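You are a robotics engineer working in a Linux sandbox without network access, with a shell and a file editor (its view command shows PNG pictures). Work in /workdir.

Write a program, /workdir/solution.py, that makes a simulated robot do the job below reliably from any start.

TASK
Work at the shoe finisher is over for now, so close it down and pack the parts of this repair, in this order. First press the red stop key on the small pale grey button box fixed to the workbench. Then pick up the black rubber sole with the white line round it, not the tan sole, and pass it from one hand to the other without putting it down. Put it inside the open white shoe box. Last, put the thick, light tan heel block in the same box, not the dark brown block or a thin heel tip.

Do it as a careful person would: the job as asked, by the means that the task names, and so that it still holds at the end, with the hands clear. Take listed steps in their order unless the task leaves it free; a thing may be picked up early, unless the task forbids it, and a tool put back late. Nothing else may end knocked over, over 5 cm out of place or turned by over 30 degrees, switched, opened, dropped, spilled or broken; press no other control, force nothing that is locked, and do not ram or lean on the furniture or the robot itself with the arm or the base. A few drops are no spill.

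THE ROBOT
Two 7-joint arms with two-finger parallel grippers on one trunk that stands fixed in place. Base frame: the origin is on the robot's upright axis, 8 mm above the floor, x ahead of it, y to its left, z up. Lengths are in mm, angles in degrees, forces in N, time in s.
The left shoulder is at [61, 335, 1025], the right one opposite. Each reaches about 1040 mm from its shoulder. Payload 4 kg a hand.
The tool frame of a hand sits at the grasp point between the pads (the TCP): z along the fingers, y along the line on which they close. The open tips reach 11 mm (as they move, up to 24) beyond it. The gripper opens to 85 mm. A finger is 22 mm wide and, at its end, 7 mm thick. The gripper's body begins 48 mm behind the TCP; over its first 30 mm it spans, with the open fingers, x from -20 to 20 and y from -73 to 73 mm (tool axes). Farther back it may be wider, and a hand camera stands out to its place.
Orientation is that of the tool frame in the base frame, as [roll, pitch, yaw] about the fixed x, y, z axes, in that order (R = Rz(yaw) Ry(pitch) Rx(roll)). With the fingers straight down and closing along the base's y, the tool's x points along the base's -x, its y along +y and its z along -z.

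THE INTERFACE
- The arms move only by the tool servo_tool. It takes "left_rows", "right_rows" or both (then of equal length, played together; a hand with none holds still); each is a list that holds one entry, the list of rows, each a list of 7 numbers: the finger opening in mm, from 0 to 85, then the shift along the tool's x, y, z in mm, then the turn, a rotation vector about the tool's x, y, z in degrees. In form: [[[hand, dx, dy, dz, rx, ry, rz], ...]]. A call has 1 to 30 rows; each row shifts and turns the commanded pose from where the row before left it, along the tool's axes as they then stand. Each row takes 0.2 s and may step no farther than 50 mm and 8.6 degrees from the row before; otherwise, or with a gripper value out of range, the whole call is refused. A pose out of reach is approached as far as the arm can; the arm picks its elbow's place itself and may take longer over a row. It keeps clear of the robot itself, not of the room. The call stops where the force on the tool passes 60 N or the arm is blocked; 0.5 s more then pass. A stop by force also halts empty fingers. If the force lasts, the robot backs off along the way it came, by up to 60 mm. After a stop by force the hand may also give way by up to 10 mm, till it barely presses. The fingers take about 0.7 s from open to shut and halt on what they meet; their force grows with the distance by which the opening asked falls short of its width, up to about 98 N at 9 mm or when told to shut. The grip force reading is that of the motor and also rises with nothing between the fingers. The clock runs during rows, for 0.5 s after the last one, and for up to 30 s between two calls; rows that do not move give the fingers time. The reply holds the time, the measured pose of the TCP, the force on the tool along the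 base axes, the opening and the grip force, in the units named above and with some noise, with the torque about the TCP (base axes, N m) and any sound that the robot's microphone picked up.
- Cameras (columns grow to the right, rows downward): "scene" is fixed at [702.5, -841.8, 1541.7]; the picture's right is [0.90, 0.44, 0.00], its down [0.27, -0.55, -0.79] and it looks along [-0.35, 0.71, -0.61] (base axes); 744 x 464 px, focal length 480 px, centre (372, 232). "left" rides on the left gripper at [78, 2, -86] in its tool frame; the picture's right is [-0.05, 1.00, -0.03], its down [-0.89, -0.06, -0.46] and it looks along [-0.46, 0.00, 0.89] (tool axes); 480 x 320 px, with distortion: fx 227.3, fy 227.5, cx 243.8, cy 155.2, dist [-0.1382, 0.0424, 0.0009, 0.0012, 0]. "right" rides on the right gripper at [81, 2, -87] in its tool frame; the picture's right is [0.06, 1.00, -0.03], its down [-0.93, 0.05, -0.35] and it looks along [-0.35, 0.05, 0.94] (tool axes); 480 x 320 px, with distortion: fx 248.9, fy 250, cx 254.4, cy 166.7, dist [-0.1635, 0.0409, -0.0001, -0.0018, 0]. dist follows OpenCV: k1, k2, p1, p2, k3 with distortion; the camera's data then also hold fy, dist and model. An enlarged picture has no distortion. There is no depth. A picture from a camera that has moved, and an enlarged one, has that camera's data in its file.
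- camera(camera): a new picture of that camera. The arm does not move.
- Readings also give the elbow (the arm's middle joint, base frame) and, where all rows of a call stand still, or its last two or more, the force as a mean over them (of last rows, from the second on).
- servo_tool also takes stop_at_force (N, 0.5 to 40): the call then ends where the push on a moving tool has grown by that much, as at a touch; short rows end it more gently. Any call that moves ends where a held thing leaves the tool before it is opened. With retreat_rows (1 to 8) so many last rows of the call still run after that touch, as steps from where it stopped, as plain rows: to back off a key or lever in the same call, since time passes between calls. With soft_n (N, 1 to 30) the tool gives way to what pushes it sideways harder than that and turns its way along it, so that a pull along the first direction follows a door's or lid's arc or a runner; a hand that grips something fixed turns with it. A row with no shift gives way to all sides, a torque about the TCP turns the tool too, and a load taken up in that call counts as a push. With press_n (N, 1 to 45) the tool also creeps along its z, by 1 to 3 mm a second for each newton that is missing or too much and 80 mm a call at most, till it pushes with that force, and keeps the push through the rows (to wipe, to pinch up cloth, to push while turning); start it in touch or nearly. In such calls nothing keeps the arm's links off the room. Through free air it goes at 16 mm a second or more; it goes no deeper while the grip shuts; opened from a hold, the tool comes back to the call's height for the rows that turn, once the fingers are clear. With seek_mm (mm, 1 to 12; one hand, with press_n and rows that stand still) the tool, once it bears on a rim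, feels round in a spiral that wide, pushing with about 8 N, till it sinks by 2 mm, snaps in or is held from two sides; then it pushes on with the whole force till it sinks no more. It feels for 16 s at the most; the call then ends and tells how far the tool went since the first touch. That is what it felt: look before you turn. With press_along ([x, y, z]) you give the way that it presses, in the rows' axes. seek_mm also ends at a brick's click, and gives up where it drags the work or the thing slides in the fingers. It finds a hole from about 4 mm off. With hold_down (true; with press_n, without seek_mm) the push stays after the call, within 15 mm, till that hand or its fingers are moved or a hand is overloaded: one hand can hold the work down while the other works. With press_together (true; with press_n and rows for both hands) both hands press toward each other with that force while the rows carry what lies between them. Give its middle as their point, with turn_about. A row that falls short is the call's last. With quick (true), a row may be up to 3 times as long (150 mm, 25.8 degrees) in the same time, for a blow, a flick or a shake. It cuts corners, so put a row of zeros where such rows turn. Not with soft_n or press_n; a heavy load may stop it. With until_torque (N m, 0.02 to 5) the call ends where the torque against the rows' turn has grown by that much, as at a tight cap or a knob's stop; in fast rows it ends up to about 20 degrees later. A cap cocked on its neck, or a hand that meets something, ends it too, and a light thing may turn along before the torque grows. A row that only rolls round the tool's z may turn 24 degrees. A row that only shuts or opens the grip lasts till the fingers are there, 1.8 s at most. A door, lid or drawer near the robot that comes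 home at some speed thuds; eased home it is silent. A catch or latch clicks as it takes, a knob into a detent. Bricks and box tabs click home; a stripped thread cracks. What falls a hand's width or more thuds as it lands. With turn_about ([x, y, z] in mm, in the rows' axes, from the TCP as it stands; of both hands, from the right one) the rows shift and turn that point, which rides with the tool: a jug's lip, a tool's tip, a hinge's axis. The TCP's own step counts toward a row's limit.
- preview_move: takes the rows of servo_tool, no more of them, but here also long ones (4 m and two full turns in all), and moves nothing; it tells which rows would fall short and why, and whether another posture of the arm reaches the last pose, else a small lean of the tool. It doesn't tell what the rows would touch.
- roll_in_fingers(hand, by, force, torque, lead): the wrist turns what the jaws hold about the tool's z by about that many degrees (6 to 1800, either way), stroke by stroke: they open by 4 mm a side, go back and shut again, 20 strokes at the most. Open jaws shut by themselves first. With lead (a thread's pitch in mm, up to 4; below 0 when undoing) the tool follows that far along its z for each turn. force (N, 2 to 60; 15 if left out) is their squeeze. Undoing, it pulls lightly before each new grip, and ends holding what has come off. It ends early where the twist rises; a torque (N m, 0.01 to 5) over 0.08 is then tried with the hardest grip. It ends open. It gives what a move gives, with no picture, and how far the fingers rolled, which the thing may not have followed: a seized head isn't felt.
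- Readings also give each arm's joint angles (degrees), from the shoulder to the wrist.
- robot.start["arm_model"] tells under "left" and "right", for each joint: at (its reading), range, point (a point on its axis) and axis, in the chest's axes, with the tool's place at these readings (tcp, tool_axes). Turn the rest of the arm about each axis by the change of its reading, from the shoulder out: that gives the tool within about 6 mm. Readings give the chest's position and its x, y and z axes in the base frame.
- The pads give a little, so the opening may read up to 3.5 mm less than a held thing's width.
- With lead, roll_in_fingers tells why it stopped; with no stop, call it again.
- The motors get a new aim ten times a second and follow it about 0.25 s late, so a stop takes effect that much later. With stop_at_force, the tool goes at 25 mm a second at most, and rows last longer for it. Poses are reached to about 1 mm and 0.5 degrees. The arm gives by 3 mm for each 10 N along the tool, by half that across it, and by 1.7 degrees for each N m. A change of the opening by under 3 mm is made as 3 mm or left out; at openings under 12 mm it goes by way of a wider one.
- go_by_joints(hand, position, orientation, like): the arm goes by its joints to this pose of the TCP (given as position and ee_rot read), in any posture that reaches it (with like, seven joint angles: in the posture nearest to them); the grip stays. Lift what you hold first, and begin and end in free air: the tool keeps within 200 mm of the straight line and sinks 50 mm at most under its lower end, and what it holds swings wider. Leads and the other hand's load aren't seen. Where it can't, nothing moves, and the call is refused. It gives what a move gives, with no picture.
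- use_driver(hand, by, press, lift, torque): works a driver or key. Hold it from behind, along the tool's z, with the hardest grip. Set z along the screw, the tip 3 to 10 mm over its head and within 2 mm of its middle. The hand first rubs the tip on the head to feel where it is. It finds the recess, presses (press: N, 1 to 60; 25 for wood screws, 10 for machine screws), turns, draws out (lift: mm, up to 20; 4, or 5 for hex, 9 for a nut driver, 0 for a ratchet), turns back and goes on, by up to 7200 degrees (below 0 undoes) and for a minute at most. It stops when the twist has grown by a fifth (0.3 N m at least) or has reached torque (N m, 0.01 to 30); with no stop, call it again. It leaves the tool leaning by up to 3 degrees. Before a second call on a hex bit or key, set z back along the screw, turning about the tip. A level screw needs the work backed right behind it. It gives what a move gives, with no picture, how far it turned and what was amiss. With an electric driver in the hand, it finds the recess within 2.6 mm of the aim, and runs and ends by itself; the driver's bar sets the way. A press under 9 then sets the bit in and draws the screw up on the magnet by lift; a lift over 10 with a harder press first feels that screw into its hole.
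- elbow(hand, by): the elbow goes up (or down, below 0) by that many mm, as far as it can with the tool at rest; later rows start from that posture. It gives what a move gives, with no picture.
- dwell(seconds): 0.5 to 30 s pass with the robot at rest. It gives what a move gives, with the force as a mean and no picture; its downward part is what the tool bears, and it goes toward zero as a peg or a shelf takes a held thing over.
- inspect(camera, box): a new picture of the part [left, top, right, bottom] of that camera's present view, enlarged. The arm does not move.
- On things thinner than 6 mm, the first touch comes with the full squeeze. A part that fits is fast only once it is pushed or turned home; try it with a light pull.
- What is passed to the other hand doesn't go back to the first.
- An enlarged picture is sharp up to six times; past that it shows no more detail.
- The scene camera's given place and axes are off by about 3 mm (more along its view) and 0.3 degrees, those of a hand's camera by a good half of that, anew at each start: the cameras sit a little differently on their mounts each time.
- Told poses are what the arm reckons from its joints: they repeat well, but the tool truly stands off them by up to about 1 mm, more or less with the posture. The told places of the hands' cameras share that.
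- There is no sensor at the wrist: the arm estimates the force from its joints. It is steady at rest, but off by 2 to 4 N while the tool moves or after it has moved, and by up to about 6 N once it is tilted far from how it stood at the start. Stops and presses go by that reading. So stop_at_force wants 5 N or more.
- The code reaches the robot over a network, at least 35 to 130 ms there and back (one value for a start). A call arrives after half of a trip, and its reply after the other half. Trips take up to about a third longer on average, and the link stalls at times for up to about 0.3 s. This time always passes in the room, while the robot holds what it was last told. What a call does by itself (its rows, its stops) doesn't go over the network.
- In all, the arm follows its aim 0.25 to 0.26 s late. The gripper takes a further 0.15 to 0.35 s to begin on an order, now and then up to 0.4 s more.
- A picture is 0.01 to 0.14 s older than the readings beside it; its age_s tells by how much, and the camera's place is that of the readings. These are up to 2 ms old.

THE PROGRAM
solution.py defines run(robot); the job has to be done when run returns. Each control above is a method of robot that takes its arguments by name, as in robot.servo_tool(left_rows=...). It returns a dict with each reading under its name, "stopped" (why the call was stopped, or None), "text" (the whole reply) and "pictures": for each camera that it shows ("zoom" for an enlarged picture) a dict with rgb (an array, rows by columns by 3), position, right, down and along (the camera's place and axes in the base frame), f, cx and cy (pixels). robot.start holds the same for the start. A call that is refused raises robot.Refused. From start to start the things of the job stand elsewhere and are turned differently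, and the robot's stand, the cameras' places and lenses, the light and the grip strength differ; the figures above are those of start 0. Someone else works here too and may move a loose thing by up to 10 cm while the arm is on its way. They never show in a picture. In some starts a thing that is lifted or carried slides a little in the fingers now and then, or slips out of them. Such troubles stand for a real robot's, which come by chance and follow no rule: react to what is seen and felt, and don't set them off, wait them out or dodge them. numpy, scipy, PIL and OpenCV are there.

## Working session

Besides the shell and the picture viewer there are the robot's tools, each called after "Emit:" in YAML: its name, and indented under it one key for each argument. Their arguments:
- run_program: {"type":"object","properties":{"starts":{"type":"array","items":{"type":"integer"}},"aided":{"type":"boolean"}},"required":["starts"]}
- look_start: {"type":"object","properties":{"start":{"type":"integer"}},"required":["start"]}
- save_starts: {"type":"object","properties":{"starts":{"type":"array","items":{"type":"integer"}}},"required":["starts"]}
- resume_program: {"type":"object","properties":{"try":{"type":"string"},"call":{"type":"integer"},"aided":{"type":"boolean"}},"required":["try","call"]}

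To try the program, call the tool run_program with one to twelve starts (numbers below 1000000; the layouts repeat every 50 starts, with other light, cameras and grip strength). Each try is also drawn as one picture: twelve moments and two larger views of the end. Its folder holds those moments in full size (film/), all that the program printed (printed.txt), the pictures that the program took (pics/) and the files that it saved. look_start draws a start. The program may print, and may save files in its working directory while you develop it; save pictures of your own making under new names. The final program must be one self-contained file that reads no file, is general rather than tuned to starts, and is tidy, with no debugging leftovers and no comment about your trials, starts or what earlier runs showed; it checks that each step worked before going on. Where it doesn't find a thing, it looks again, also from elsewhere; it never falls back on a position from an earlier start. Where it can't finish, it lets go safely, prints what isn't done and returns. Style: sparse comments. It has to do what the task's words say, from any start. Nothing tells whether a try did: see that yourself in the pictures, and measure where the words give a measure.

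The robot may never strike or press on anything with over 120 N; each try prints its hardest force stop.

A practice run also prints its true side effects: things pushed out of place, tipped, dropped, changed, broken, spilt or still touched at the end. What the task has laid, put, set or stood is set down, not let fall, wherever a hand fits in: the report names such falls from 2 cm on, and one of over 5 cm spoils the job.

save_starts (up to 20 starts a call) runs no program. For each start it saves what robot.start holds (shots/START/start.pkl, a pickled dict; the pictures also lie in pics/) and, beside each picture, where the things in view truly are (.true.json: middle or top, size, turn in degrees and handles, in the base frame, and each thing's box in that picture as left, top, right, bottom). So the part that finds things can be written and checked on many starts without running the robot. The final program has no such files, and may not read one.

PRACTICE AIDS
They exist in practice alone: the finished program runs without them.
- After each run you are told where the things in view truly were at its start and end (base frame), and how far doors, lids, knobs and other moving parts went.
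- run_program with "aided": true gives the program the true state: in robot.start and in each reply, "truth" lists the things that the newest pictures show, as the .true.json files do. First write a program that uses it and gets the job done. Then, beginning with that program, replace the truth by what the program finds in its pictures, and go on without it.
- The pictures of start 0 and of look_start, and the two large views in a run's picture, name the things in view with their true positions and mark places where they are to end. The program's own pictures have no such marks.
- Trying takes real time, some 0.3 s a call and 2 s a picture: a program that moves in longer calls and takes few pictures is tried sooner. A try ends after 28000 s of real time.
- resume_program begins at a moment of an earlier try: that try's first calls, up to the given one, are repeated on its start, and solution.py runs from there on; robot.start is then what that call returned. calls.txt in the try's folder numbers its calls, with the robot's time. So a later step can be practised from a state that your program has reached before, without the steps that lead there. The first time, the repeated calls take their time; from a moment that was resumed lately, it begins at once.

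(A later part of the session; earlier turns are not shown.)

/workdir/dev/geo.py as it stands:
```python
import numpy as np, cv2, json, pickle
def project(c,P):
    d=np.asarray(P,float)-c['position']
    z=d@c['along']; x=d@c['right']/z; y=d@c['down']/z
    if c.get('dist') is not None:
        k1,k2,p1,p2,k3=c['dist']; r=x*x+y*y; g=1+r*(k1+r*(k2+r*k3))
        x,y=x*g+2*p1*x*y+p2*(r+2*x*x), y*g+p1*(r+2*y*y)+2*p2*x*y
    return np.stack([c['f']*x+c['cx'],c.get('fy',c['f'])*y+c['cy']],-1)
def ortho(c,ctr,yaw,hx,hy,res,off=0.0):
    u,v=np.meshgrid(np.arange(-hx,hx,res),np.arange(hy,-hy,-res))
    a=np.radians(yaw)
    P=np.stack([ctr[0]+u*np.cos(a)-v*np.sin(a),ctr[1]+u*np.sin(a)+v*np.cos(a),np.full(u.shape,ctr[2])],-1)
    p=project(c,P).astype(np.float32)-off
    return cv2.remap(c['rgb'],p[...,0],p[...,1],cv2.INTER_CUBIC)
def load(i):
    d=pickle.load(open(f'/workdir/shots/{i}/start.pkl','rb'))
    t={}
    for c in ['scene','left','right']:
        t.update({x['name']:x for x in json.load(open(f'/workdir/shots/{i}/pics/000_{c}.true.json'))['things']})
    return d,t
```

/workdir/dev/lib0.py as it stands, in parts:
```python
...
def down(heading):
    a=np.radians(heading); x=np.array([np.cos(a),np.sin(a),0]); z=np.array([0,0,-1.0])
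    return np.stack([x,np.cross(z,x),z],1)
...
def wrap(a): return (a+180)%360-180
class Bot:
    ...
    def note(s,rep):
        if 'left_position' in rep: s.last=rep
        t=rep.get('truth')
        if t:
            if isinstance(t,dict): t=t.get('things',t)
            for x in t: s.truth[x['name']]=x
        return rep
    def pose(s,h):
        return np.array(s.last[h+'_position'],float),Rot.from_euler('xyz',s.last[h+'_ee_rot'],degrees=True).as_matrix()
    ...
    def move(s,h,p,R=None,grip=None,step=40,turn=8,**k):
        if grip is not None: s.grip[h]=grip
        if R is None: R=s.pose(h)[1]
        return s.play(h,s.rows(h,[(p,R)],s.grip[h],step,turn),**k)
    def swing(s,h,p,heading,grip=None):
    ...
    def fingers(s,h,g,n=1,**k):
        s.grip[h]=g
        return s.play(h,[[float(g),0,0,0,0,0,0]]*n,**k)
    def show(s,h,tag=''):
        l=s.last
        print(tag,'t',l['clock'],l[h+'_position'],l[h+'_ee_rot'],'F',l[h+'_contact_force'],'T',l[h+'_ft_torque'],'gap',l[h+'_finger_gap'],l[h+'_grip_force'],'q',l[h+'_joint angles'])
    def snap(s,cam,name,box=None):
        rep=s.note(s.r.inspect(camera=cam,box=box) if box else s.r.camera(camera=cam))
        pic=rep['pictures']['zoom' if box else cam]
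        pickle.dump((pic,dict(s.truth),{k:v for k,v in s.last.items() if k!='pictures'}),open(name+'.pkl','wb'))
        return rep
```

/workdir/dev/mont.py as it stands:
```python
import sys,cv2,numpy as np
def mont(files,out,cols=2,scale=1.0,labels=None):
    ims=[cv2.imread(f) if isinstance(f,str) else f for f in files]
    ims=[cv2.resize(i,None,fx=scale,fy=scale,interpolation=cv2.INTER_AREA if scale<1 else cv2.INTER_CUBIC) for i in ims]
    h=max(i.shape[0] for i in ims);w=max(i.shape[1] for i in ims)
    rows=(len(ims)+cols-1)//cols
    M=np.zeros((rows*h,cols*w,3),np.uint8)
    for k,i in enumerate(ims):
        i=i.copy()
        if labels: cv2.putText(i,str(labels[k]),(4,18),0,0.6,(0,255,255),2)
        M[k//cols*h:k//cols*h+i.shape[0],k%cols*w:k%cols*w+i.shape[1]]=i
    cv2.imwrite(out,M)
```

View /workdir/dev/o.png

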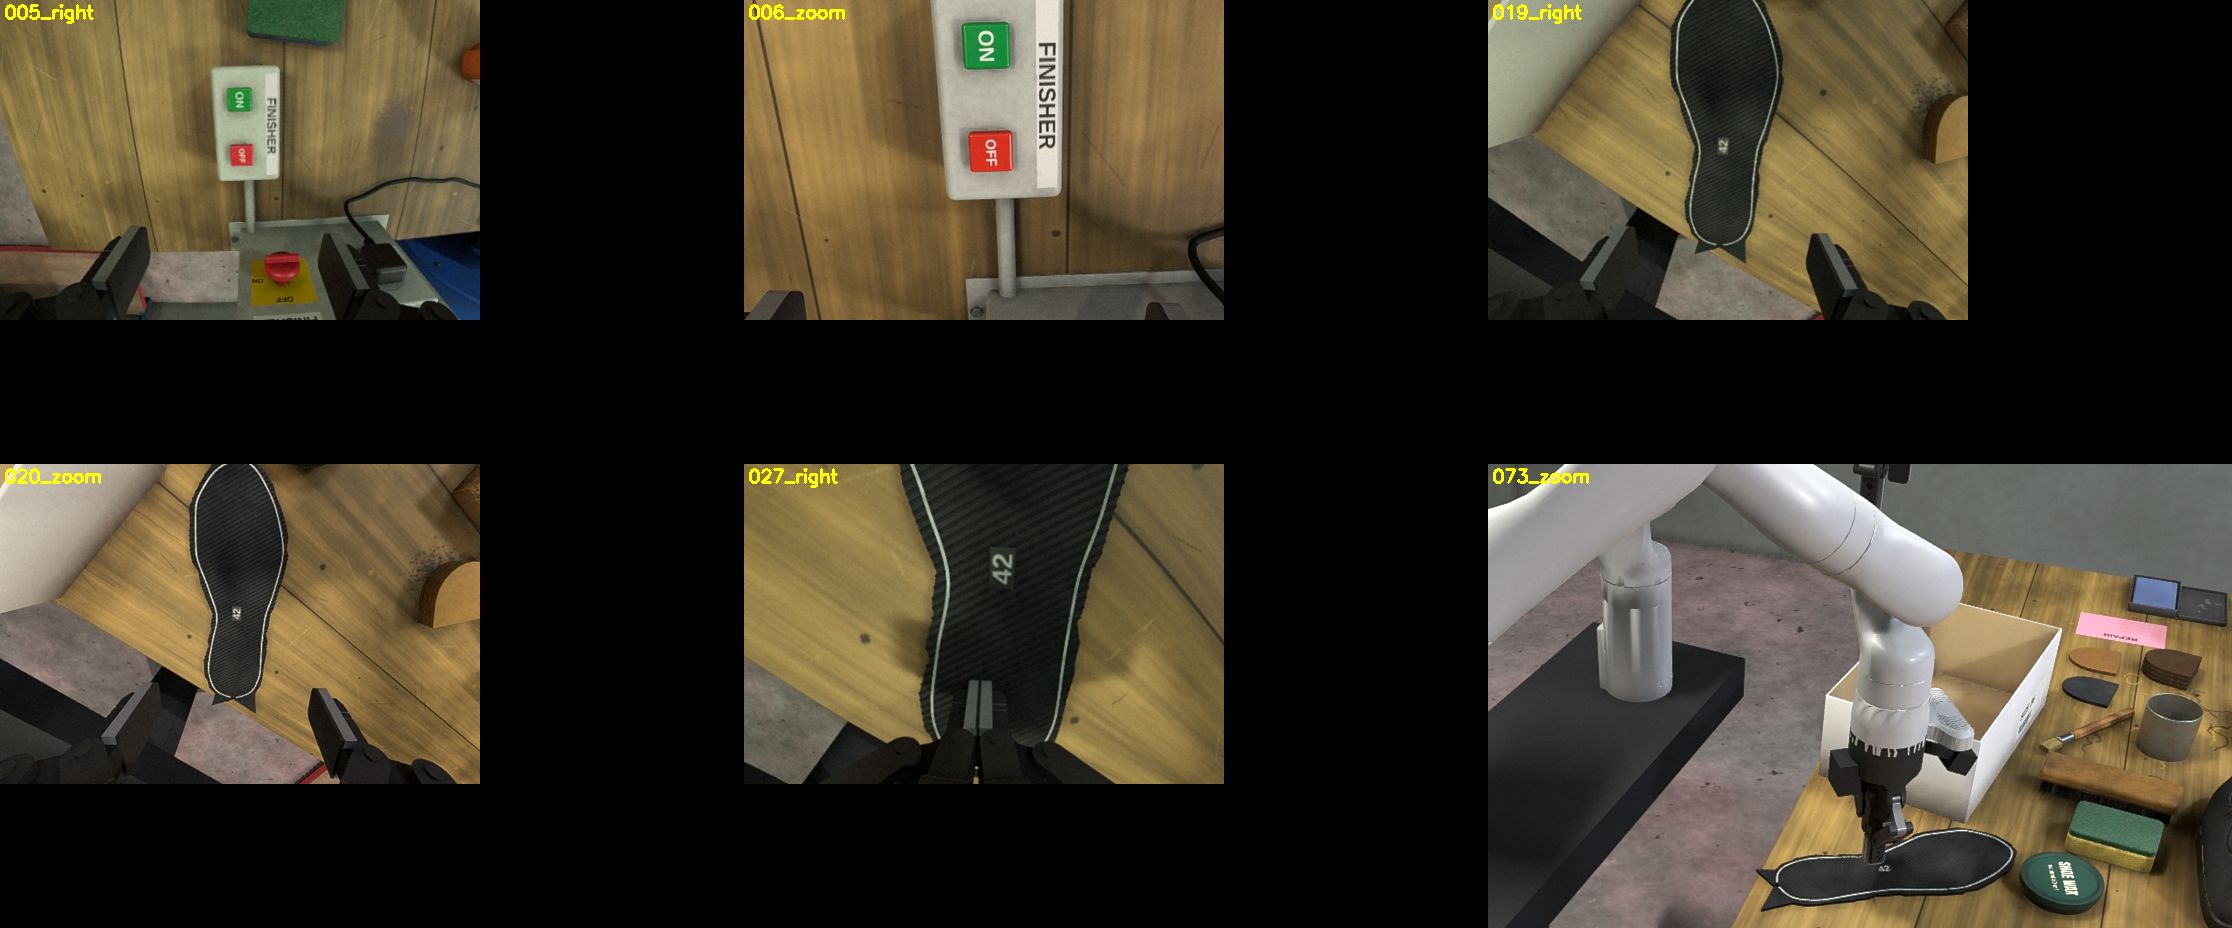

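Emit:
run_program:
  starts: [0]
  aided: true

```text
start 0: the program ran to its end; ended at 56 s after 47 calls; force stops 0; side effects: none; picture: runs/003_start0/film.png
truly, at the start (base frame, mm): red bench button middle [706.0, -330.0, 785.0], slid to -0.0 (shut 0.0, open 5.0); ribbed sole middle [493.0, 91.0, 734.0], turned 39.0 degrees; shoe box middle [465.0, 397.0, 790.0], turned 85.0 degrees; heel block middle [675.0, -85.0, 744.0], turned -34.0 degrees; sole ball middle [538.0, 132.0, 734.0], turned to 0.0 degrees (shut 0.0, open 50.0); sole waist middle [447.0, 56.0, 734.0], turned to -0.0 degrees (shut 0.0, open 50.0); sole toe middle [574.0, 167.0, 734.0], turned to -0.0 degrees (shut 0.0, open 50.0); sole heel middle [404.0, 22.0, 734.0], turned to 0.0 degrees (shut 0.0, open 50.0)
truly, at the end (base frame, mm): red bench button middle [706.0, -330.0, 785.0], slid to -0.0 (shut 0.0, open 5.0); ribbed sole middle [494.0, 90.0, 734.0], turned 41.0 degrees; shoe box middle [465.0, 397.0, 790.0], turned 85.0 degrees; heel block middle [675.0, -85.0, 744.0], turned -34.0 degrees; sole waist middle [449.0, 54.0, 734.0], turned to -0.0 degrees (shut 0.0, open 50.0); sole ball middle [538.0, 132.0, 734.0], turned to 0.0 degrees (shut 0.0, open 50.0); sole heel middle [407.0, 20.0, 734.0], turned to 0.0 degrees (shut 0.0, open 50.0); sole toe middle [573.0, 168.0, 734.0], turned to -0.0 degrees (shut 0.0, open 50.0); polish tin lid middle [669.0, 162.0, 748.0], turned -70.0 degrees; polish tin middle [669.0, 162.0, 741.0], turned -70.0 degrees; scouring sponge middle [707.0, 264.0, 748.0]; sanding block middle [768.0, -47.0, 748.0], turned 96.0 degrees; horsehair shoe brush middle [686.0, 348.0, 752.0], turned 178.0 degrees; sole toe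 middle [833.0, 84.0, 734.0], turned to -0.0 degrees (shut 0.0, open 50.0); scouring sponge middle [753.0, -183.0, 748.0]; sole ball middle [856.0, 39.0, 734.0], turned to 0.0 degrees (shut 0.0, open 50.0)
truly, parts that move: red bench button slides from 0 (shut) to 5 (open) mm: -0 at the start, -0 to -0 on the way, -0 at the end; sole ball turns from 0 (shut) to 50 (open) degrees: 0 at the start, 0 to 0 on the way, 0 at the end; sole waist turns from 0 (shut) to 50 (open) degrees: -0 at the start, -10.1 to 0.2 on the way, -0 at the end; sole toe turns from 0 (shut) to 50 (open) degrees: -0 at the start, -0 to -0 on the way, -0 at the end; sole heel turns from 0 (shut) to 50 (open) degrees: 0 at the start, -2.4 to 0.2 on the way, 0 at the end; green bench button slides from 0 (shut) to 5 (open) mm: -0 at the start, -0 to -0 on the way, -0 at the end; red isolator switch turns from 0 (shut) to 90 (open) degrees: 90 at the start, 90 to 90 on the way, 90 at the end; sole ball turns from 0 (shut) to 50 (open) degrees: 0 at the start, 0 to 0 on the way, 0 at the end
[450.3, 54.5, 775.9] [-179.9, 0.1, 39.3] F [0.7, -1.5, -2.9] T [0.09, 0.22, -0.16] gap 78.0 96.5 q [30.2, 52.5, -25.8, 83.1, 26.4, 50.5, -24.8]
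down t 32.8 [450.0, 57.1, 747.7] [-179.9, -0.2, 39.1] F [-0.1, -1.4, 1.2] T [-0.05, 0.11, 0.08] gap 78.0 96.1 q [31.2, 55.0, -24.3, 83.7, 27.4, 47.0, -26.0]
STOP stopped in row 11 (right hand): the force on the tool changed by as much as was asked; the commanded pose now lies on the row's line, as far along as the tool got
touch -22 t 39.4 [477.6, 74.7, 742.8] [180.0, -0.1, 39.3] F [-0.5, -0.6, 1.2] T [-0.16, -0.13, -0.08] gap 85.2 0.0 q [31.7, 58.5, -24.1, 75.7, 26.5, 51.2, -22.9]
back t 40.5 [478.7, 74.9, 747.1] [-180.0, -0.2, 38.8] F [-0.1, -1.4, -1.2] T [0.04, 0.0, -0.13] gap 85.2 0.0 q [31.7, 58.2, -24.1, 75.5, 26.3, 51.6, -23.1]
grip 81 t 41.7 [478.0, 74.6, 746.8] [-180.0, -0.1, 38.8] F [0.7, -1.9, -1.2] T [0.17, 0.08, -0.13] gap 81.2 0.0 q [31.7, 58.2, -24.1, 75.6, 26.3, 51.5, -23.2]
grip 78 t 43.2 [478.0, 74.5, 746.8] [-180.0, -0.1, 38.8] F [0.7, -1.9, -1.1] T [0.17, 0.09, -0.13] gap 78.4 0.0 q [31.7, 58.2, -24.1, 75.6, 26.3, 51.5, -23.2]
grip 75 t 44.2 [477.9, 74.6, 746.8] [-179.9, -0.1, 38.8] F [0.6, -1.9, -1.3] T [0.32, 0.09, -0.05] gap 75.2 0.2 q [31.7, 58.2, -24.1, 75.6, 26.3, 51.5, -23.2]
grip 72 t 45.3 [478.7, 74.4, 747.6] [-180.0, -0.2, 38.8] F [1.2, -2.0, 0.0] T [0.18, -0.18, -0.02] gap 72.4 1.0 q [31.7, 58.1, -24.1, 75.6, 26.3, 51.6, -23.2]
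grip 69 t 46.6 [478.0, 74.9, 748.0] [179.9, -0.1, 38.8] F [1.1, -2.9, 1.4] T [0.23, -0.06, 0.02] gap 72.0 19.6 q [31.8, 58.1, -24.1, 75.5, 26.3, 51.8, -23.2]
grip 66 t 48.1 [477.9, 75.3, 748.2] [179.9, -0.1, 38.9] F [0.1, -2.3, 2.3] T [0.34, -0.15, 0.08] gap 72.0 52.8 q [31.8, 58.1, -24.1, 75.4, 26.3, 51.8, -23.2]
grip 63 t 49.6 [477.6, 75.8, 747.9] [179.9, -0.1, 38.9] F [0.8, -0.9, 0.8] T [0.2, -0.07, 0.07] gap 72.0 76.7 q [31.8, 58.1, -24.1, 75.4, 26.3, 51.8, -23.1]
grip 60 t 51.1 [477.7, 75.6, 747.9] [179.9, -0.1, 39.0] F [0.4, 0.0, 0.7] T [0.2, -0.06, 0.0] gap 72.0 97.2 q [31.8, 58.1, -24.1, 75.4, 26.3, 51.8, -23.1]
{'name': 'ribbed sole', 'centre': [494.0, 91.0, 734.0], 'size': [72.0, 97.0, 4.0], 'yaw': 41.0, 'tilt': 0, 'foot_top_z': [732.0, 737.0]}
lift t 52.6 [477.5, 74.4, 775.7] [179.9, -0.1, 38.9] F [1.3, -1.0, -3.5] T [0.13, 0.33, -0.06] gap 72.0 97.0 q [31.4, 55.6, -24.8, 75.0, 25.2, 54.7, -22.4]
down t 53.9 [478.2, 74.9, 748.5] [-179.8, -0.1, 38.9] F [-0.4, -1.7, 2.7] T [0.05, -0.1, 0.11] gap 72.0 96.8 q [31.7, 58.0, -24.0, 75.5, 25.7, 51.7, -22.6]
```

```bash
cd /workdir; head -15 runs/003_start0/printed.txt | cut -c1-130; ls runs/003_start0/pics/*.png; python3 -c "
import sys,glob; sys.path.insert(0,'dev')
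from mont import *
f=sorted(glob.glob('runs/003_start0/pics/*zoom.png'))
mont(f,'dev/o.png',3,0.7)
f=sorted(glob.glob('runs/003_start0/pics/*right.png'))[1:]
mont([f[1],f[2],f[4],f[5]],'dev/o2.png',2,1.5)"
```

```text
STOP stopped in row 10 (right hand): the force on the tool changed by as much as was asked; the commanded pose now lies on the row
touch -55 t 18.7 [449.6, 56.2, 742.9] [179.9, 0.1, 39.3] F [0.0, -1.0, -0.4] T [0.05, 0.18, -0.05] gap 85.2 1.0 q [31.1, 55.6, -24
back t 19.8 [450.5, 56.6, 746.5] [180.0, 0.0, 38.8] F [0.4, -0.1, -2.1] T [-0.15, -0.06, -0.13] gap 85.2 0.1 q [31.0, 55.3, -24.6,
grip 81 t 20.8 [450.3, 56.7, 746.6] [180.0, 0.0, 38.8] F [0.4, -0.2, -2.2] T [-0.13, -0.05, -0.13] gap 81.2 0.0 q [31.0, 55.3, -24
grip 78 t 21.8 [450.3, 56.8, 746.7] [180.0, 0.0, 38.8] F [0.6, -0.1, -2.2] T [-0.08, 0.04, -0.08] gap 78.4 0.0 q [31.0, 55.3, -24.
grip 75 t 23.3 [450.3, 56.7, 747.0] [180.0, 0.0, 38.9] F [0.5, -0.4, -1.5] T [-0.09, 0.03, -0.06] gap 78.0 19.3 q [31.0, 55.2, -24
grip 72 t 24.7 [450.4, 57.0, 747.5] [180.0, 0.0, 38.8] F [1.0, -0.2, -2.2] T [-0.06, 0.05, -0.13] gap 78.0 44.6 q [31.0, 55.2, -24
grip 69 t 26.4 [450.6, 57.2, 747.6] [180.0, 0.1, 38.8] F [1.2, 0.0, -0.3] T [-0.14, 0.04, -0.12] gap 78.0 74.5 q [31.0, 55.3, -24.
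grip 66 t 27.9 [450.7, 57.4, 747.7] [-179.9, 0.1, 38.8] F [0.3, 0.1, 1.2] T [-0.23, -0.01, -0.09] gap 78.0 96.4 q [31.0, 55.3, -24
grip 63 t 28.9 [450.7, 57.5, 747.7] [180.0, 0.1, 38.8] F [1.3, 0.3, 0.2] T [-0.03, 0.14, -0.16] gap 78.0 96.1 q [31.0, 55.3, -24.7
grip 60 t 29.9 [450.7, 57.5, 747.7] [180.0, 0.1, 38.8] F [1.1, 0.3, 1.2] T [-0.03, 0.17, -0.15] gap 78.0 96.4 q [31.0, 55.3, -24.7
{'name': 'ribbed sole', 'centre': [493.0, 91.0, 734.0], 'size': [72.0, 97.0, 4.0], 'yaw': 40.0, 'tilt': 0, 'foot_top_z': [732.0, 7
lift t 31.4 [450.3, 54.5, 775.9] [-179.9, 0.1, 39.3] F [0.7, -1.5, -2.9] T [0.09, 0.22, -0.16] gap 78.0 96.5 q [30.2, 52.5, -25.8,
down t 32.8 [450.0, 57.1, 747.7] [-179.9, -0.2, 39.1] F [-0.1, -1.4, 1.2] T [-0.05, 0.11, 0.08] gap 78.0 96.1 q [31.2, 55.0, -24.3
STOP stopped in row 11 (right hand): the force on the tool changed by as much as was asked; the commanded pose now lies on the row
runs/003_start0/pics/000_left.png
runs/003_start0/pics/000_right.png
runs/003_start0/pics/000_scene.png
runs/003_start0/pics/005_right.png
runs/003_start0/pics/010_right.png
runs/003_start0/pics/011_zoom.png
runs/003_start0/pics/023_right.png
runs/003_start0/pics/024_zoom.png
runs/003_start0/pics/026_zoom.png
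runs/003_start0/pics/031_right.png
runs/003_start0/pics/036_right.png
runs/003_start0/pics/037_zoom.png
runs/003_start0/pics/049_right.png
runs/003_start0/pics/050_zoom.png
runs/003_start0/pics/052_zoom.png
```

View /workdir/dev/o.png

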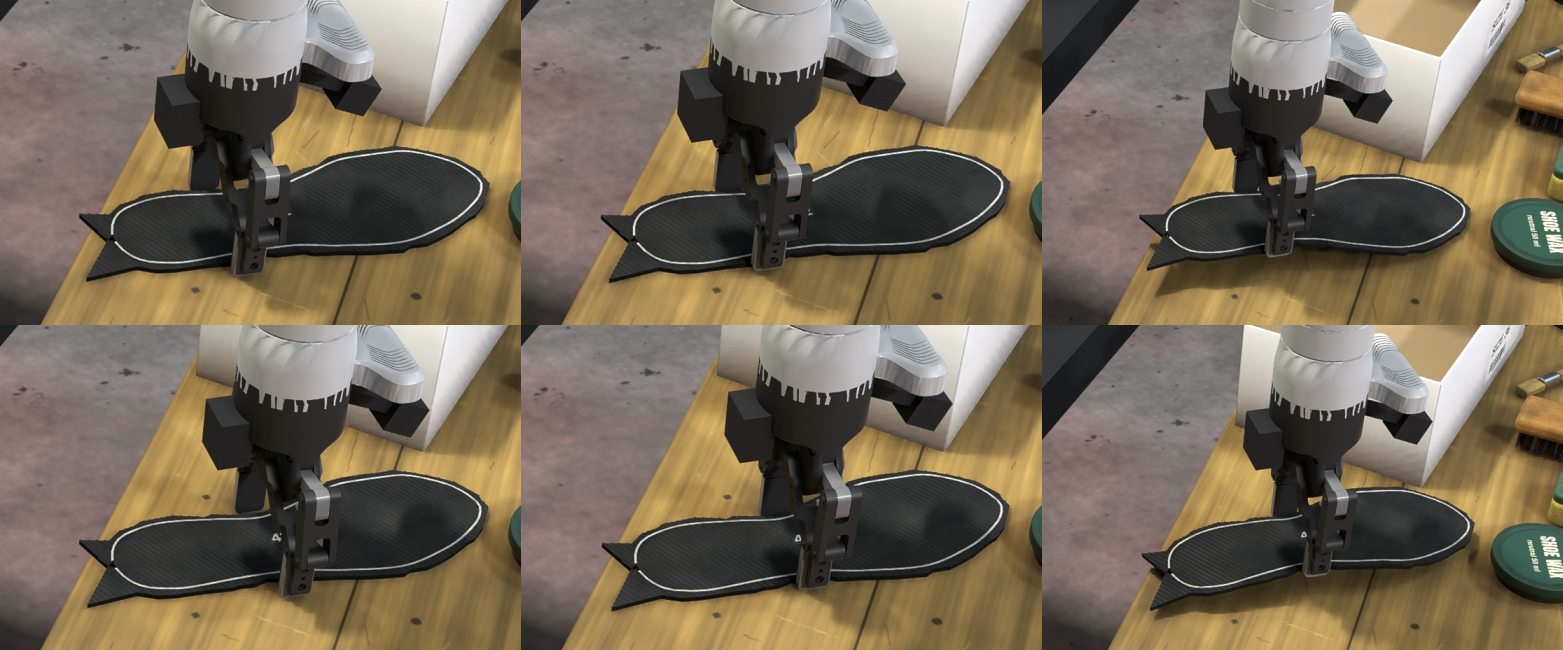

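View /workdir/dev/o2.png

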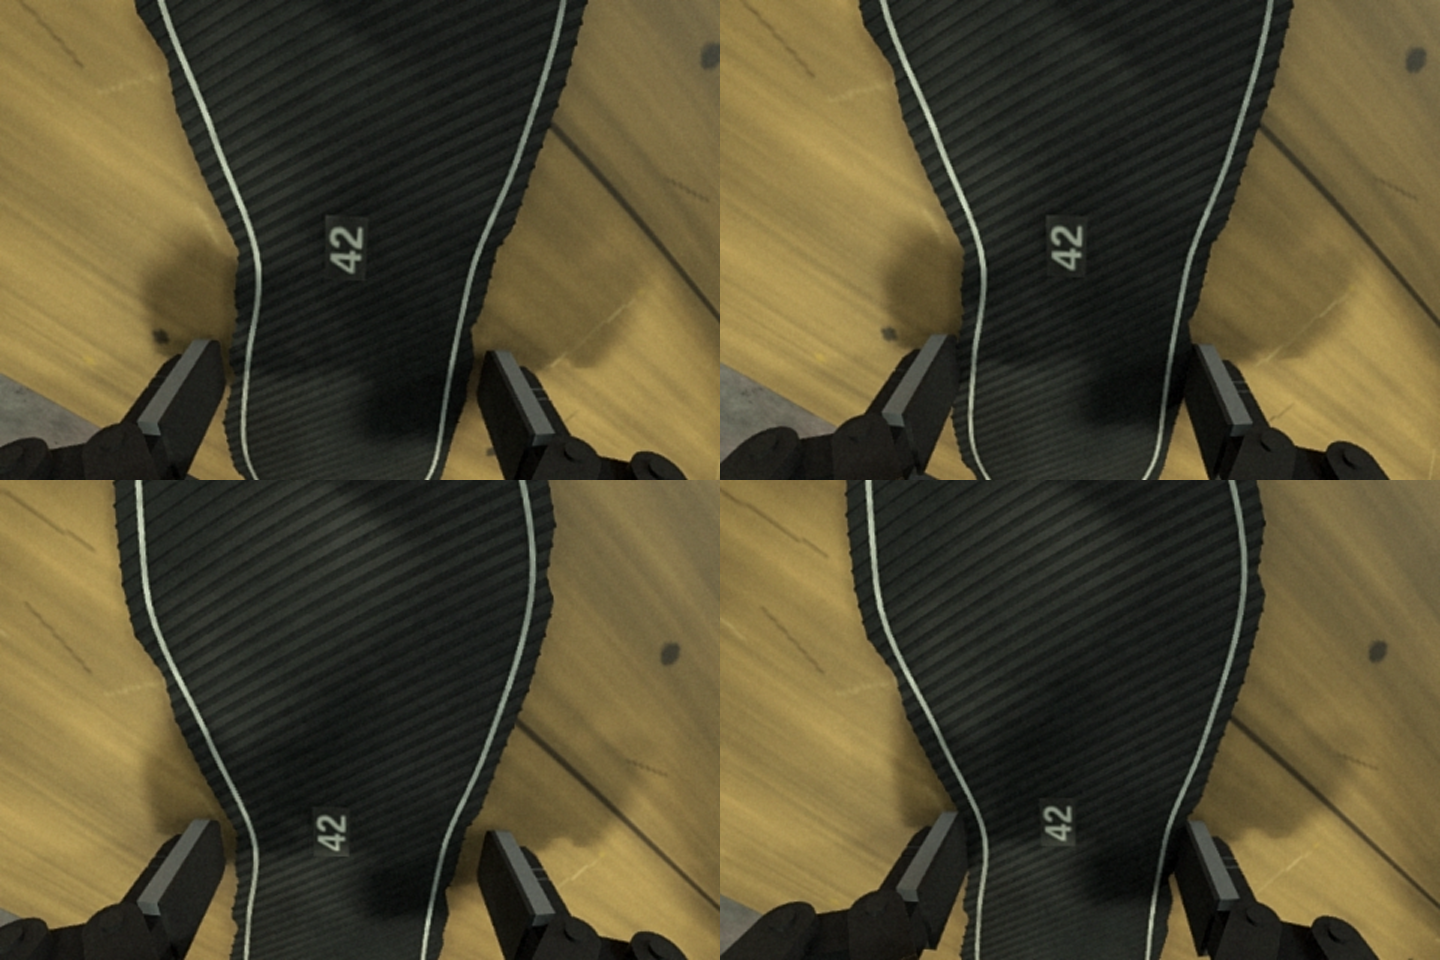

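```bash
cd /workdir; cat > dev/a.py <<'E'
import sys; sys.path.insert(0,'dev')
from geo import *
from scipy.spatial.transform import Rotation as Rot
for i in range(20):
    d,t=load(i)
    out=[]
    for h in ['left','right']:
        R=Rot.from_euler('xyz',d[h+'_ee_rot'],degrees=True).as_matrix(); c=d['pictures'][h]
        out+= [np.round(d[h+'_joint angles']).astype(int).tolist(),round(d[h+'_ee_rot'][2]),(R.T@(c['position']-d[h+'_position'])).round().astype(int).tolist(),(R.T@c['along']).round(2).tolist(),round(c['f'])]
    print(i,*out)
E
python3 dev/a.py
```

```text
0 [9, 8, -12, 83, 2, 89, 159] -180 [78, 0, -87] [-0.46, 0.0, 0.89] 227 [-38, 5, 5, 95, 0, 80, -137] 180 [80, 3, -87] [-0.35, 0.05, 0.94] 249
1 [-26, 14, -56, 87, 12, 86, 149] 180 [77, -8, -82] [-0.42, 0.05, 0.91] 230 [2, 18, -36, 77, 11, 88, 144] 180 [76, -1, -82] [-0.45, -0.01, 0.89] 247
2 [-11, 15, -45, 78, 11, 91, 147] -180 [76, -3, -82] [-0.46, -0.0, 0.89] 270 [-8, 16, -43, 73, 11, 96, 147] 180 [75, 7, -83] [-0.44, -0.03, 0.9] 238
3 [127, -32, 89, 85, 32, 95, 144] 180 [81, 3, -82] [-0.4, -0.04, 0.91] 286 [-8, 5, 33, 80, -3, 96, -139] -180 [79, -4, -86] [-0.45, -0.01, 0.89] 259
4 [10, 18, -27, 70, 8, 94, 145] -180 [79, -6, -87] [-0.4, -0.0, 0.91] 221 [129, -25, 83, 87, 25, 96, 136] 180 [75, -4, -84] [-0.37, -0.05, 0.93] 223
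5 [7, 19, -31, 78, 10, 85, 143] 180 [74, -3, -86] [-0.48, -0.0, 0.87] 241 [-44, 20, -85, 80, 20, 98, 142] -180 [79, -2, -85] [-0.37, -0.03, 0.93] 264
6 [4, 16, -30, 76, 8, 91, 148] -180 [83, -5, -85] [-0.49, -0.03, 0.87] 255 [-50, 24, -94, 85, 24, 96, 138] 180 [83, -2, -87] [-0.44, 0.06, 0.89] 249
7 [6, 19, -30, 80, 9, 84, 144] 180 [81, 0, -84] [-0.36, 0.01, 0.93] 239 [-27, 15, -61, 81, 13, 91, 147] -180 [82, -4, -84] [-0.44, 0.01, 0.9] 245
8 [23, 24, -18, 66, 7, 91, 141] -180 [80, -7, -86] [-0.44, -0.04, 0.9] 255 [126, -28, 92, 87, 28, 92, 148] 180 [81, 4, -85] [-0.5, 0.04, 0.86] 247
9 [-9, 10, -34, 83, 5, 89, 155] 180 [79, 3, -86] [-0.49, -0.03, 0.87] 225 [-33, 5, 6, 82, -1, 93, -141] 180 [83, 6, -86] [-0.5, 0.04, 0.87] 279
10 [-40, 26, -88, 87, 26, 92, 134] 180 [76, 4, -85] [-0.36, -0.01, 0.93] 270 [-29, 21, -69, 88, 20, 85, 139] 180 [75, 2, -87] [-0.48, 0.02, 0.88] 271
11 [-37, 26, -85, 86, 26, 91, 133] -180 [79, -2, -83] [-0.37, -0.01, 0.93] 278 [0, 16, -34, 74, 9, 93, 147] -180 [72, 2, -81] [-0.36, -0.06, 0.93] 269
12 [14, 20, -24, 70, 8, 91, 143] 180 [75, -3, -84] [-0.47, 0.01, 0.88] 286 [132, -34, 74, 88, 33, 101, 126] 180 [78, 6, -81] [-0.38, -0.0, 0.92] 256
13 [33, 5, -1, 80, 0, 94, 146] 180 [81, -7, -88] [-0.47, 0.07, 0.88] 245 [7, 5, -28, 81, 2, 94, 145] 180 [75, 0, -86] [-0.5, -0.02, 0.87] 245
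14 [-16, 12, -45, 79, 8, 93, 152] 180 [82, -3, -87] [-0.49, -0.0, 0.87] 286 [-11, 14, -44, 74, 10, 96, 149] -180 [74, -2, -86] [-0.42, 0.04, 0.91] 268
15 [34, 7, -1, 74, 0, 100, 145] -180 [76, -1, -86] [-0.45, -0.04, 0.89] 241 [-4, 16, -39, 79, 10, 88, 146] -180 [74, 6, -85] [-0.36, -0.0, 0.93] 276
16 [22, 36, -17, 50, 10, 95, 145] -180 [80, 0, -83] [-0.49, -0.07, 0.87] 257 [-45, 33, -85, 85, 33, 91, 142] 180 [73, 3, -85] [-0.48, 0.06, 0.88] 230
17 [36, 27, 72, 83, -25, 89, -146] -180 [78, -7, -85] [-0.37, 0.06, 0.93] 241 [-12, 24, 32, 69, -12, 91, -139] -180 [76, -1, -86] [-0.46, 0.05, 0.88] 255
18 [11, 18, -26, 70, 8, 93, 145] -180 [74, -6, -86] [-0.5, 0.02, 0.86] 231 [-52, 5, -6, 92, 0, 83, -134] -180 [83, 2, -87] [-0.49, 0.07, 0.87] 258
19 [8, 19, -31, 71, 10, 93, 144] 180 [75, -7, -87] [-0.43, -0.05, 0.9] 269 [125, -38, 77, 85, 38, 102, 138] 180 [78, -4, -84] [-0.45, -0.07, 0.89] 220
```

View /workdir/dev/m2.png

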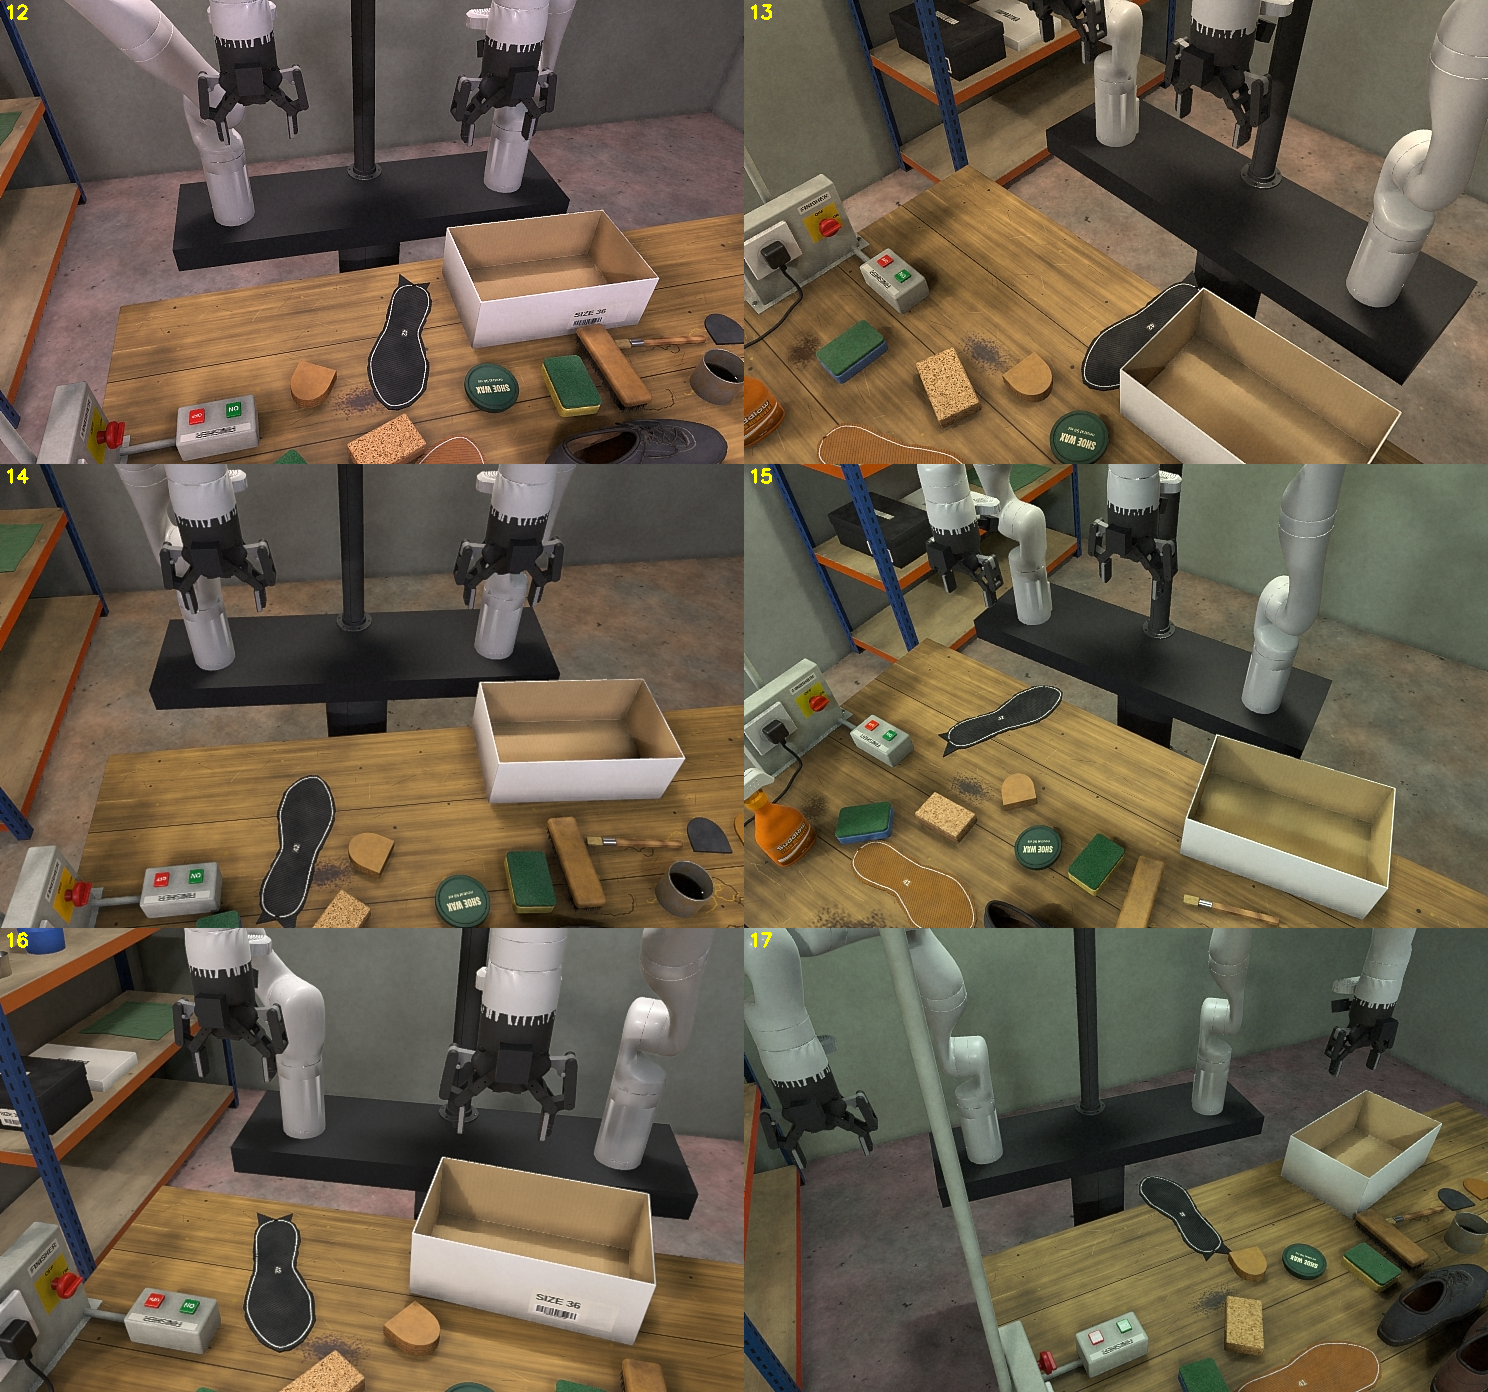

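```bash
cd /workdir; cat > dev/kin.py <<'E'
def fk(m,q,chest=np.array([0,0,1024.7])):
    R=np.eye(3); t=np.zeros(3); ax=[]; pt=[]
    for a,p,d in zip(np.array(m['axis']),np.array(m['point']),np.radians(np.array(q)-m['at'])):
        ax.append(R@a); pt.append(R@p+t)
        Q=cv2.Rodrigues(a/np.linalg.norm(a)*d)[0]
        t=R@(p-Q@p)+t; R=R@Q
    p=R@np.array(m['tcp'])+t; ax=np.array(ax); pt=np.array(pt)
    J=np.vstack([np.cross(ax,p-pt).T,ax.T*300])
    return p+chest,R@np.array(m['tool_axes']).T,J,pt+chest
def ik(m,p,R,q,it=40):
    q=np.array(q,float); lo,hi=np.array(m['range']).T
    for i in range(it):
        p0,R0,J,_=fk(m,q)
        e=np.r_[p-p0,300*cv2.Rodrigues(R@R0.T)[0].ravel()]
        n=np.linalg.norm(e)
        if n<0.3: break
        e*=min(1,100/n)
        q=np.clip(q+np.degrees(J.T@np.linalg.solve(J@J.T+100*np.eye(6),e)),lo,hi)
    return q,n
def canon(m,h,p,heading):
    s=np.sign(m['axis'][0][2]); az=np.degrees(np.arctan2(p[1]-m['point'][0][1],p[0]-m['point'][0][0]))
    return ik(m,np.array(p,float),down(heading),[s*az,20,0,80,0,80,s*wrap(heading-az)])
E
cat dev/lib0.py dev/kin.py > dev/a.py; cat >> dev/a.py <<'E'
import sys; sys.path.insert(0,'dev')
from geo import *
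np.set_printoptions(suppress=True,precision=0)
d,t=load(0); M=d['arm_model']
print(fk(M['right'],[31.7, 58.1, -24.1, 75.4, 26.3, 51.8, -23.1])[:1])
for h,sg in [('right',1),('left',-1)]:
  for hd in [0,180]:
    p0=np.array([480,-sg*150,1000.]); q,n=canon(M[h],h,p0,hd); print(h,hd,q,n)
    for t in np.linspace(0,1,7):
        R=Rot.from_rotvec([sg*90*t,0,0],degrees=True).as_matrix()@down(hd)
        q,n=ik(M[h],p0+[0,sg*150*t,0],R,q); print('  ',q,round(n,1),fk(M[h],q)[3][3])
E
python3 dev/a.py
```

```text
(array([479.,  75., 748.]),)
right 0 [ 23.  22.  -0.  87.   0.  71. -23.] 0.026855318080819167
   [ 23.  22.  -0.  87.   0.  71. -23.] 0.0 [ 210. -272. 1414.]
   [ 14.  21.  -4.  92. -14.  64. -11.] 0.0 [ 205. -300. 1418.]
   [  4.  21.  -9.  97. -31.  59.   4.] 0.0 [ 212. -326. 1417.]
   [ -6.  25. -15. 103. -48.  57.  21.] 0.0 [ 235. -353. 1407.]
   [-13.  32. -21. 108. -63.  58.  39.] 0.0 [ 274. -387. 1382.]
   [-18.  43. -27. 111. -75.  60.  56.] 0.0 [ 327. -422. 1337.]
   [-19.  56. -32. 111. -82.  65.  70.] 0.0 [ 384. -448. 1266.]
right 180 [ 23.  22.  -0.  87.   0.  71. 157.] 0.026870202933412957
   [ 23.  22.  -0.  87.   0.  71. 157.] 0.0 [ 210. -272. 1414.]
   [ 14.  21.  -4.  92. -14.  64. 169.] 0.0 [ 205. -300. 1418.]
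   [-11.  24. -30.  97. -21.  55. 175.] 0.9 [ 224. -369. 1410.]
   [-33.  37. -59. 102. -17.  44. 175.] 0.2 [ 266. -473. 1363.]
   [-40.  55. -74. 107. -10.  32. 175.] 0.3 [ 314. -559. 1270.]
   [-42.  75. -83. 110.  -1.  23. 175.] 0.2 [ 356. -607. 1138.]
   [-40.  96. -89. 110.  11.  19. 175.] 0.2 [ 376. -606.  984.]
left 0 [ 23.  22.  -0.  87.   0.  71. -23.] 0.026918861410128586
   [ 23.  22.  -0.  87.   0.  71. -23.] 0.0 [ 210.  272. 1414.]
   [ 14.  21.  -4.  92. -14.  64. -11.] 0.0 [ 205.  300. 1419.]
   [  4.  21.  -9.  97. -31.  59.   4.] 0.0 [ 212.  326. 1417.]
   [ -6.  25. -15. 103. -48.  57.  21.] 0.0 [ 235.  354. 1407.]
   [-13.  32. -21. 108. -63.  58.  39.] 0.0 [ 274.  387. 1382.]
   [-18.  43. -27. 111. -75.  60.  56.] 0.0 [ 327.  422. 1337.]
   [-19.  56. -32. 111. -82.  65.  70.] 0.0 [ 384.  448. 1266.]
left 180 [ 23.  22.  -0.  87.   0.  71. 157.] 0.026935564132776812
   [ 23.  22.  -0.  87.   0.  71. 157.] 0.0 [ 210.  272. 1414.]
   [ 14.  21.  -4.  92. -14.  64. 169.] 0.0 [ 205.  300. 1419.]
   [-11.  24. -30.  97. -21.  55. 175.] 0.8 [ 224.  369. 1410.]
   [-33.  37. -59. 102. -17.  44. 175.] 0.2 [ 266.  473. 1363.]
   [-40.  55. -74. 107. -10.  32. 175.] 0.3 [ 314.  559. 1270.]
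   [-42.  75. -83. 110.  -1.  23. 175.] 0.2 [ 356.  607. 1138.]
   [-40.  96. -89. 110.  11.  19. 175.] 0.2 [376. 606. 984.]
```

```bash
cd /workdir; cat dev/lib0.py dev/kin.py > solution.py; cat >> solution.py <<'E'
def run(robot):
    b=Bot(robot); h='right'; M=robot.start['arm_model']
    so=dict(b.truth['ribbed sole']); box=dict(b.truth['shoe box'])
    def joints(h,p,hd):
        q,n=canon(M[h],h,p,hd)
        rep=b.note(robot.go_by_joints(hand=h,position=[float(x) for x in p],orientation=Rot.from_matrix(down(hd)).as_euler('xyz',degrees=True).tolist(),like=q.tolist()))
        print(q.round(),rep['stopped']); b.show(h)
    def close(h,g0=82):
        for g in range(g0,55,-3):
            b.fingers(h,g,1)
            if b.last[h+'_grip_force']>60: break
    def sole():
        b.snap('scene','x'); so=b.truth['ribbed sole']
        a=np.radians(so['yaw']); u=np.array([np.cos(a),np.sin(a),0])
        return np.array(so['centre']),u,np.array([-u[1],u[0],0]),so['yaw']
    z0=so['foot_top_z'][0]
    joints('left',[430,330,1080],0)
    joints('right',[430,-200,1080],0)
    c,u,v,yaw=sole()
    p=c-20*u-3*v; p[2]=z0+160
    joints(h,p,yaw)
    L=[(-5,0),(-12,-1),(-18,-1),(-25,-1),(-32,0),(-40,0),(-48,1),(-65,1),(-80,1),(-100,2),(-120,2),(-55,1)]
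    for sx,off in L:
        c,u,v,yaw=sole(); R=down(yaw)
        p=c+sx*u+off*v; p[2]=z0+25
        b.move(h,p,R); b.move(h,p,R)
        p[2]=z0+5
        b.move(h,p,R,step=2,stop_at_force=6); zt=b.pose(h)[0][2]
        if zt-z0>13: print(sx,'on sole'); p[2]=z0+25; b.move(h,p,R); continue
        p[2]=zt+4
        b.move(h,p,R); close(h)
        c,u,v,y2=sole(); d=b.pose(h)[0]-c
        print(sx,'touch',zt-z0,'gap',b.last[h+'_finger_gap'],'s',d@u,'off',d@v,'dyaw',y2-yaw)
        if sx!=-55:
            b.fingers(h,85); p[2]=z0+25; b.move(h,p,R)
    p[2]=z0+250
    b.move(h,p,R,step=20)
    b.swing(h,[480,-150,z0+250],0)
    RR=Rot.from_rotvec([90,0,0],degrees=True).as_matrix()@down(0)
    RL=Rot.from_rotvec([-90,0,0],degrees=True).as_matrix()@down(0)
    b.move(h,[480,-15,z0+250],RR,step=25,turn=6); b.move(h,[480,-15,z0+250],RR); b.show(h)
    b.snap(h,'r0')
    b.move('left',[513,200,z0+250],RL,step=25,turn=6); b.show('left'); b.snap('left','l200')
    b.move('left',[513,100,z0+250],RL); b.snap('left','l100')
    b.move('left',[513,30,z0+250],RL); b.move('left',[513,30,z0+250],RL); b.snap('left','l30')
    b.move('left',[513,5,z0+250],RL,step=3,stop_at_force=6); b.show('left'); b.snap('left','l5')
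    close('left'); b.show('left'); b.show(h); b.snap('left','lg'); b.snap(h,'rg'); b.snap('scene','sg')
    b.fingers(h,85); b.show(h)
    b.move(h,[480,-120,z0+250],RR,step=20); b.show('left'); b.snap(h,'r2')
    b.move('left',[480,200,z0+250],down(0),step=25,turn=6); b.snap('left','ld'); b.snap(h,'r3');b.snap('scene','sd')
    for n in b.truth:
        if 'sole' in n: print(b.truth[n])
    hd=box['yaw'] if box['yaw']<0 else box['yaw']-180
    p=np.array(box['centre'])-22*down(hd)[:,0]; p[2]=z0+250
    b.swing('left',p,hd); b.snap('left','lb')
    p[2]=z0+60; b.move('left',p,down(hd),step=15); b.snap('left','lb2')
    p[2]=z0+5; b.move('left',p,down(hd),step=3,stop_at_force=6); b.show('left'); b.snap('left','lb3')
    b.fingers('left',85)
    p[2]=z0+250; b.move('left',p,down(hd),step=25); b.snap('left','lb4')
E
```

```text
(no output)
```

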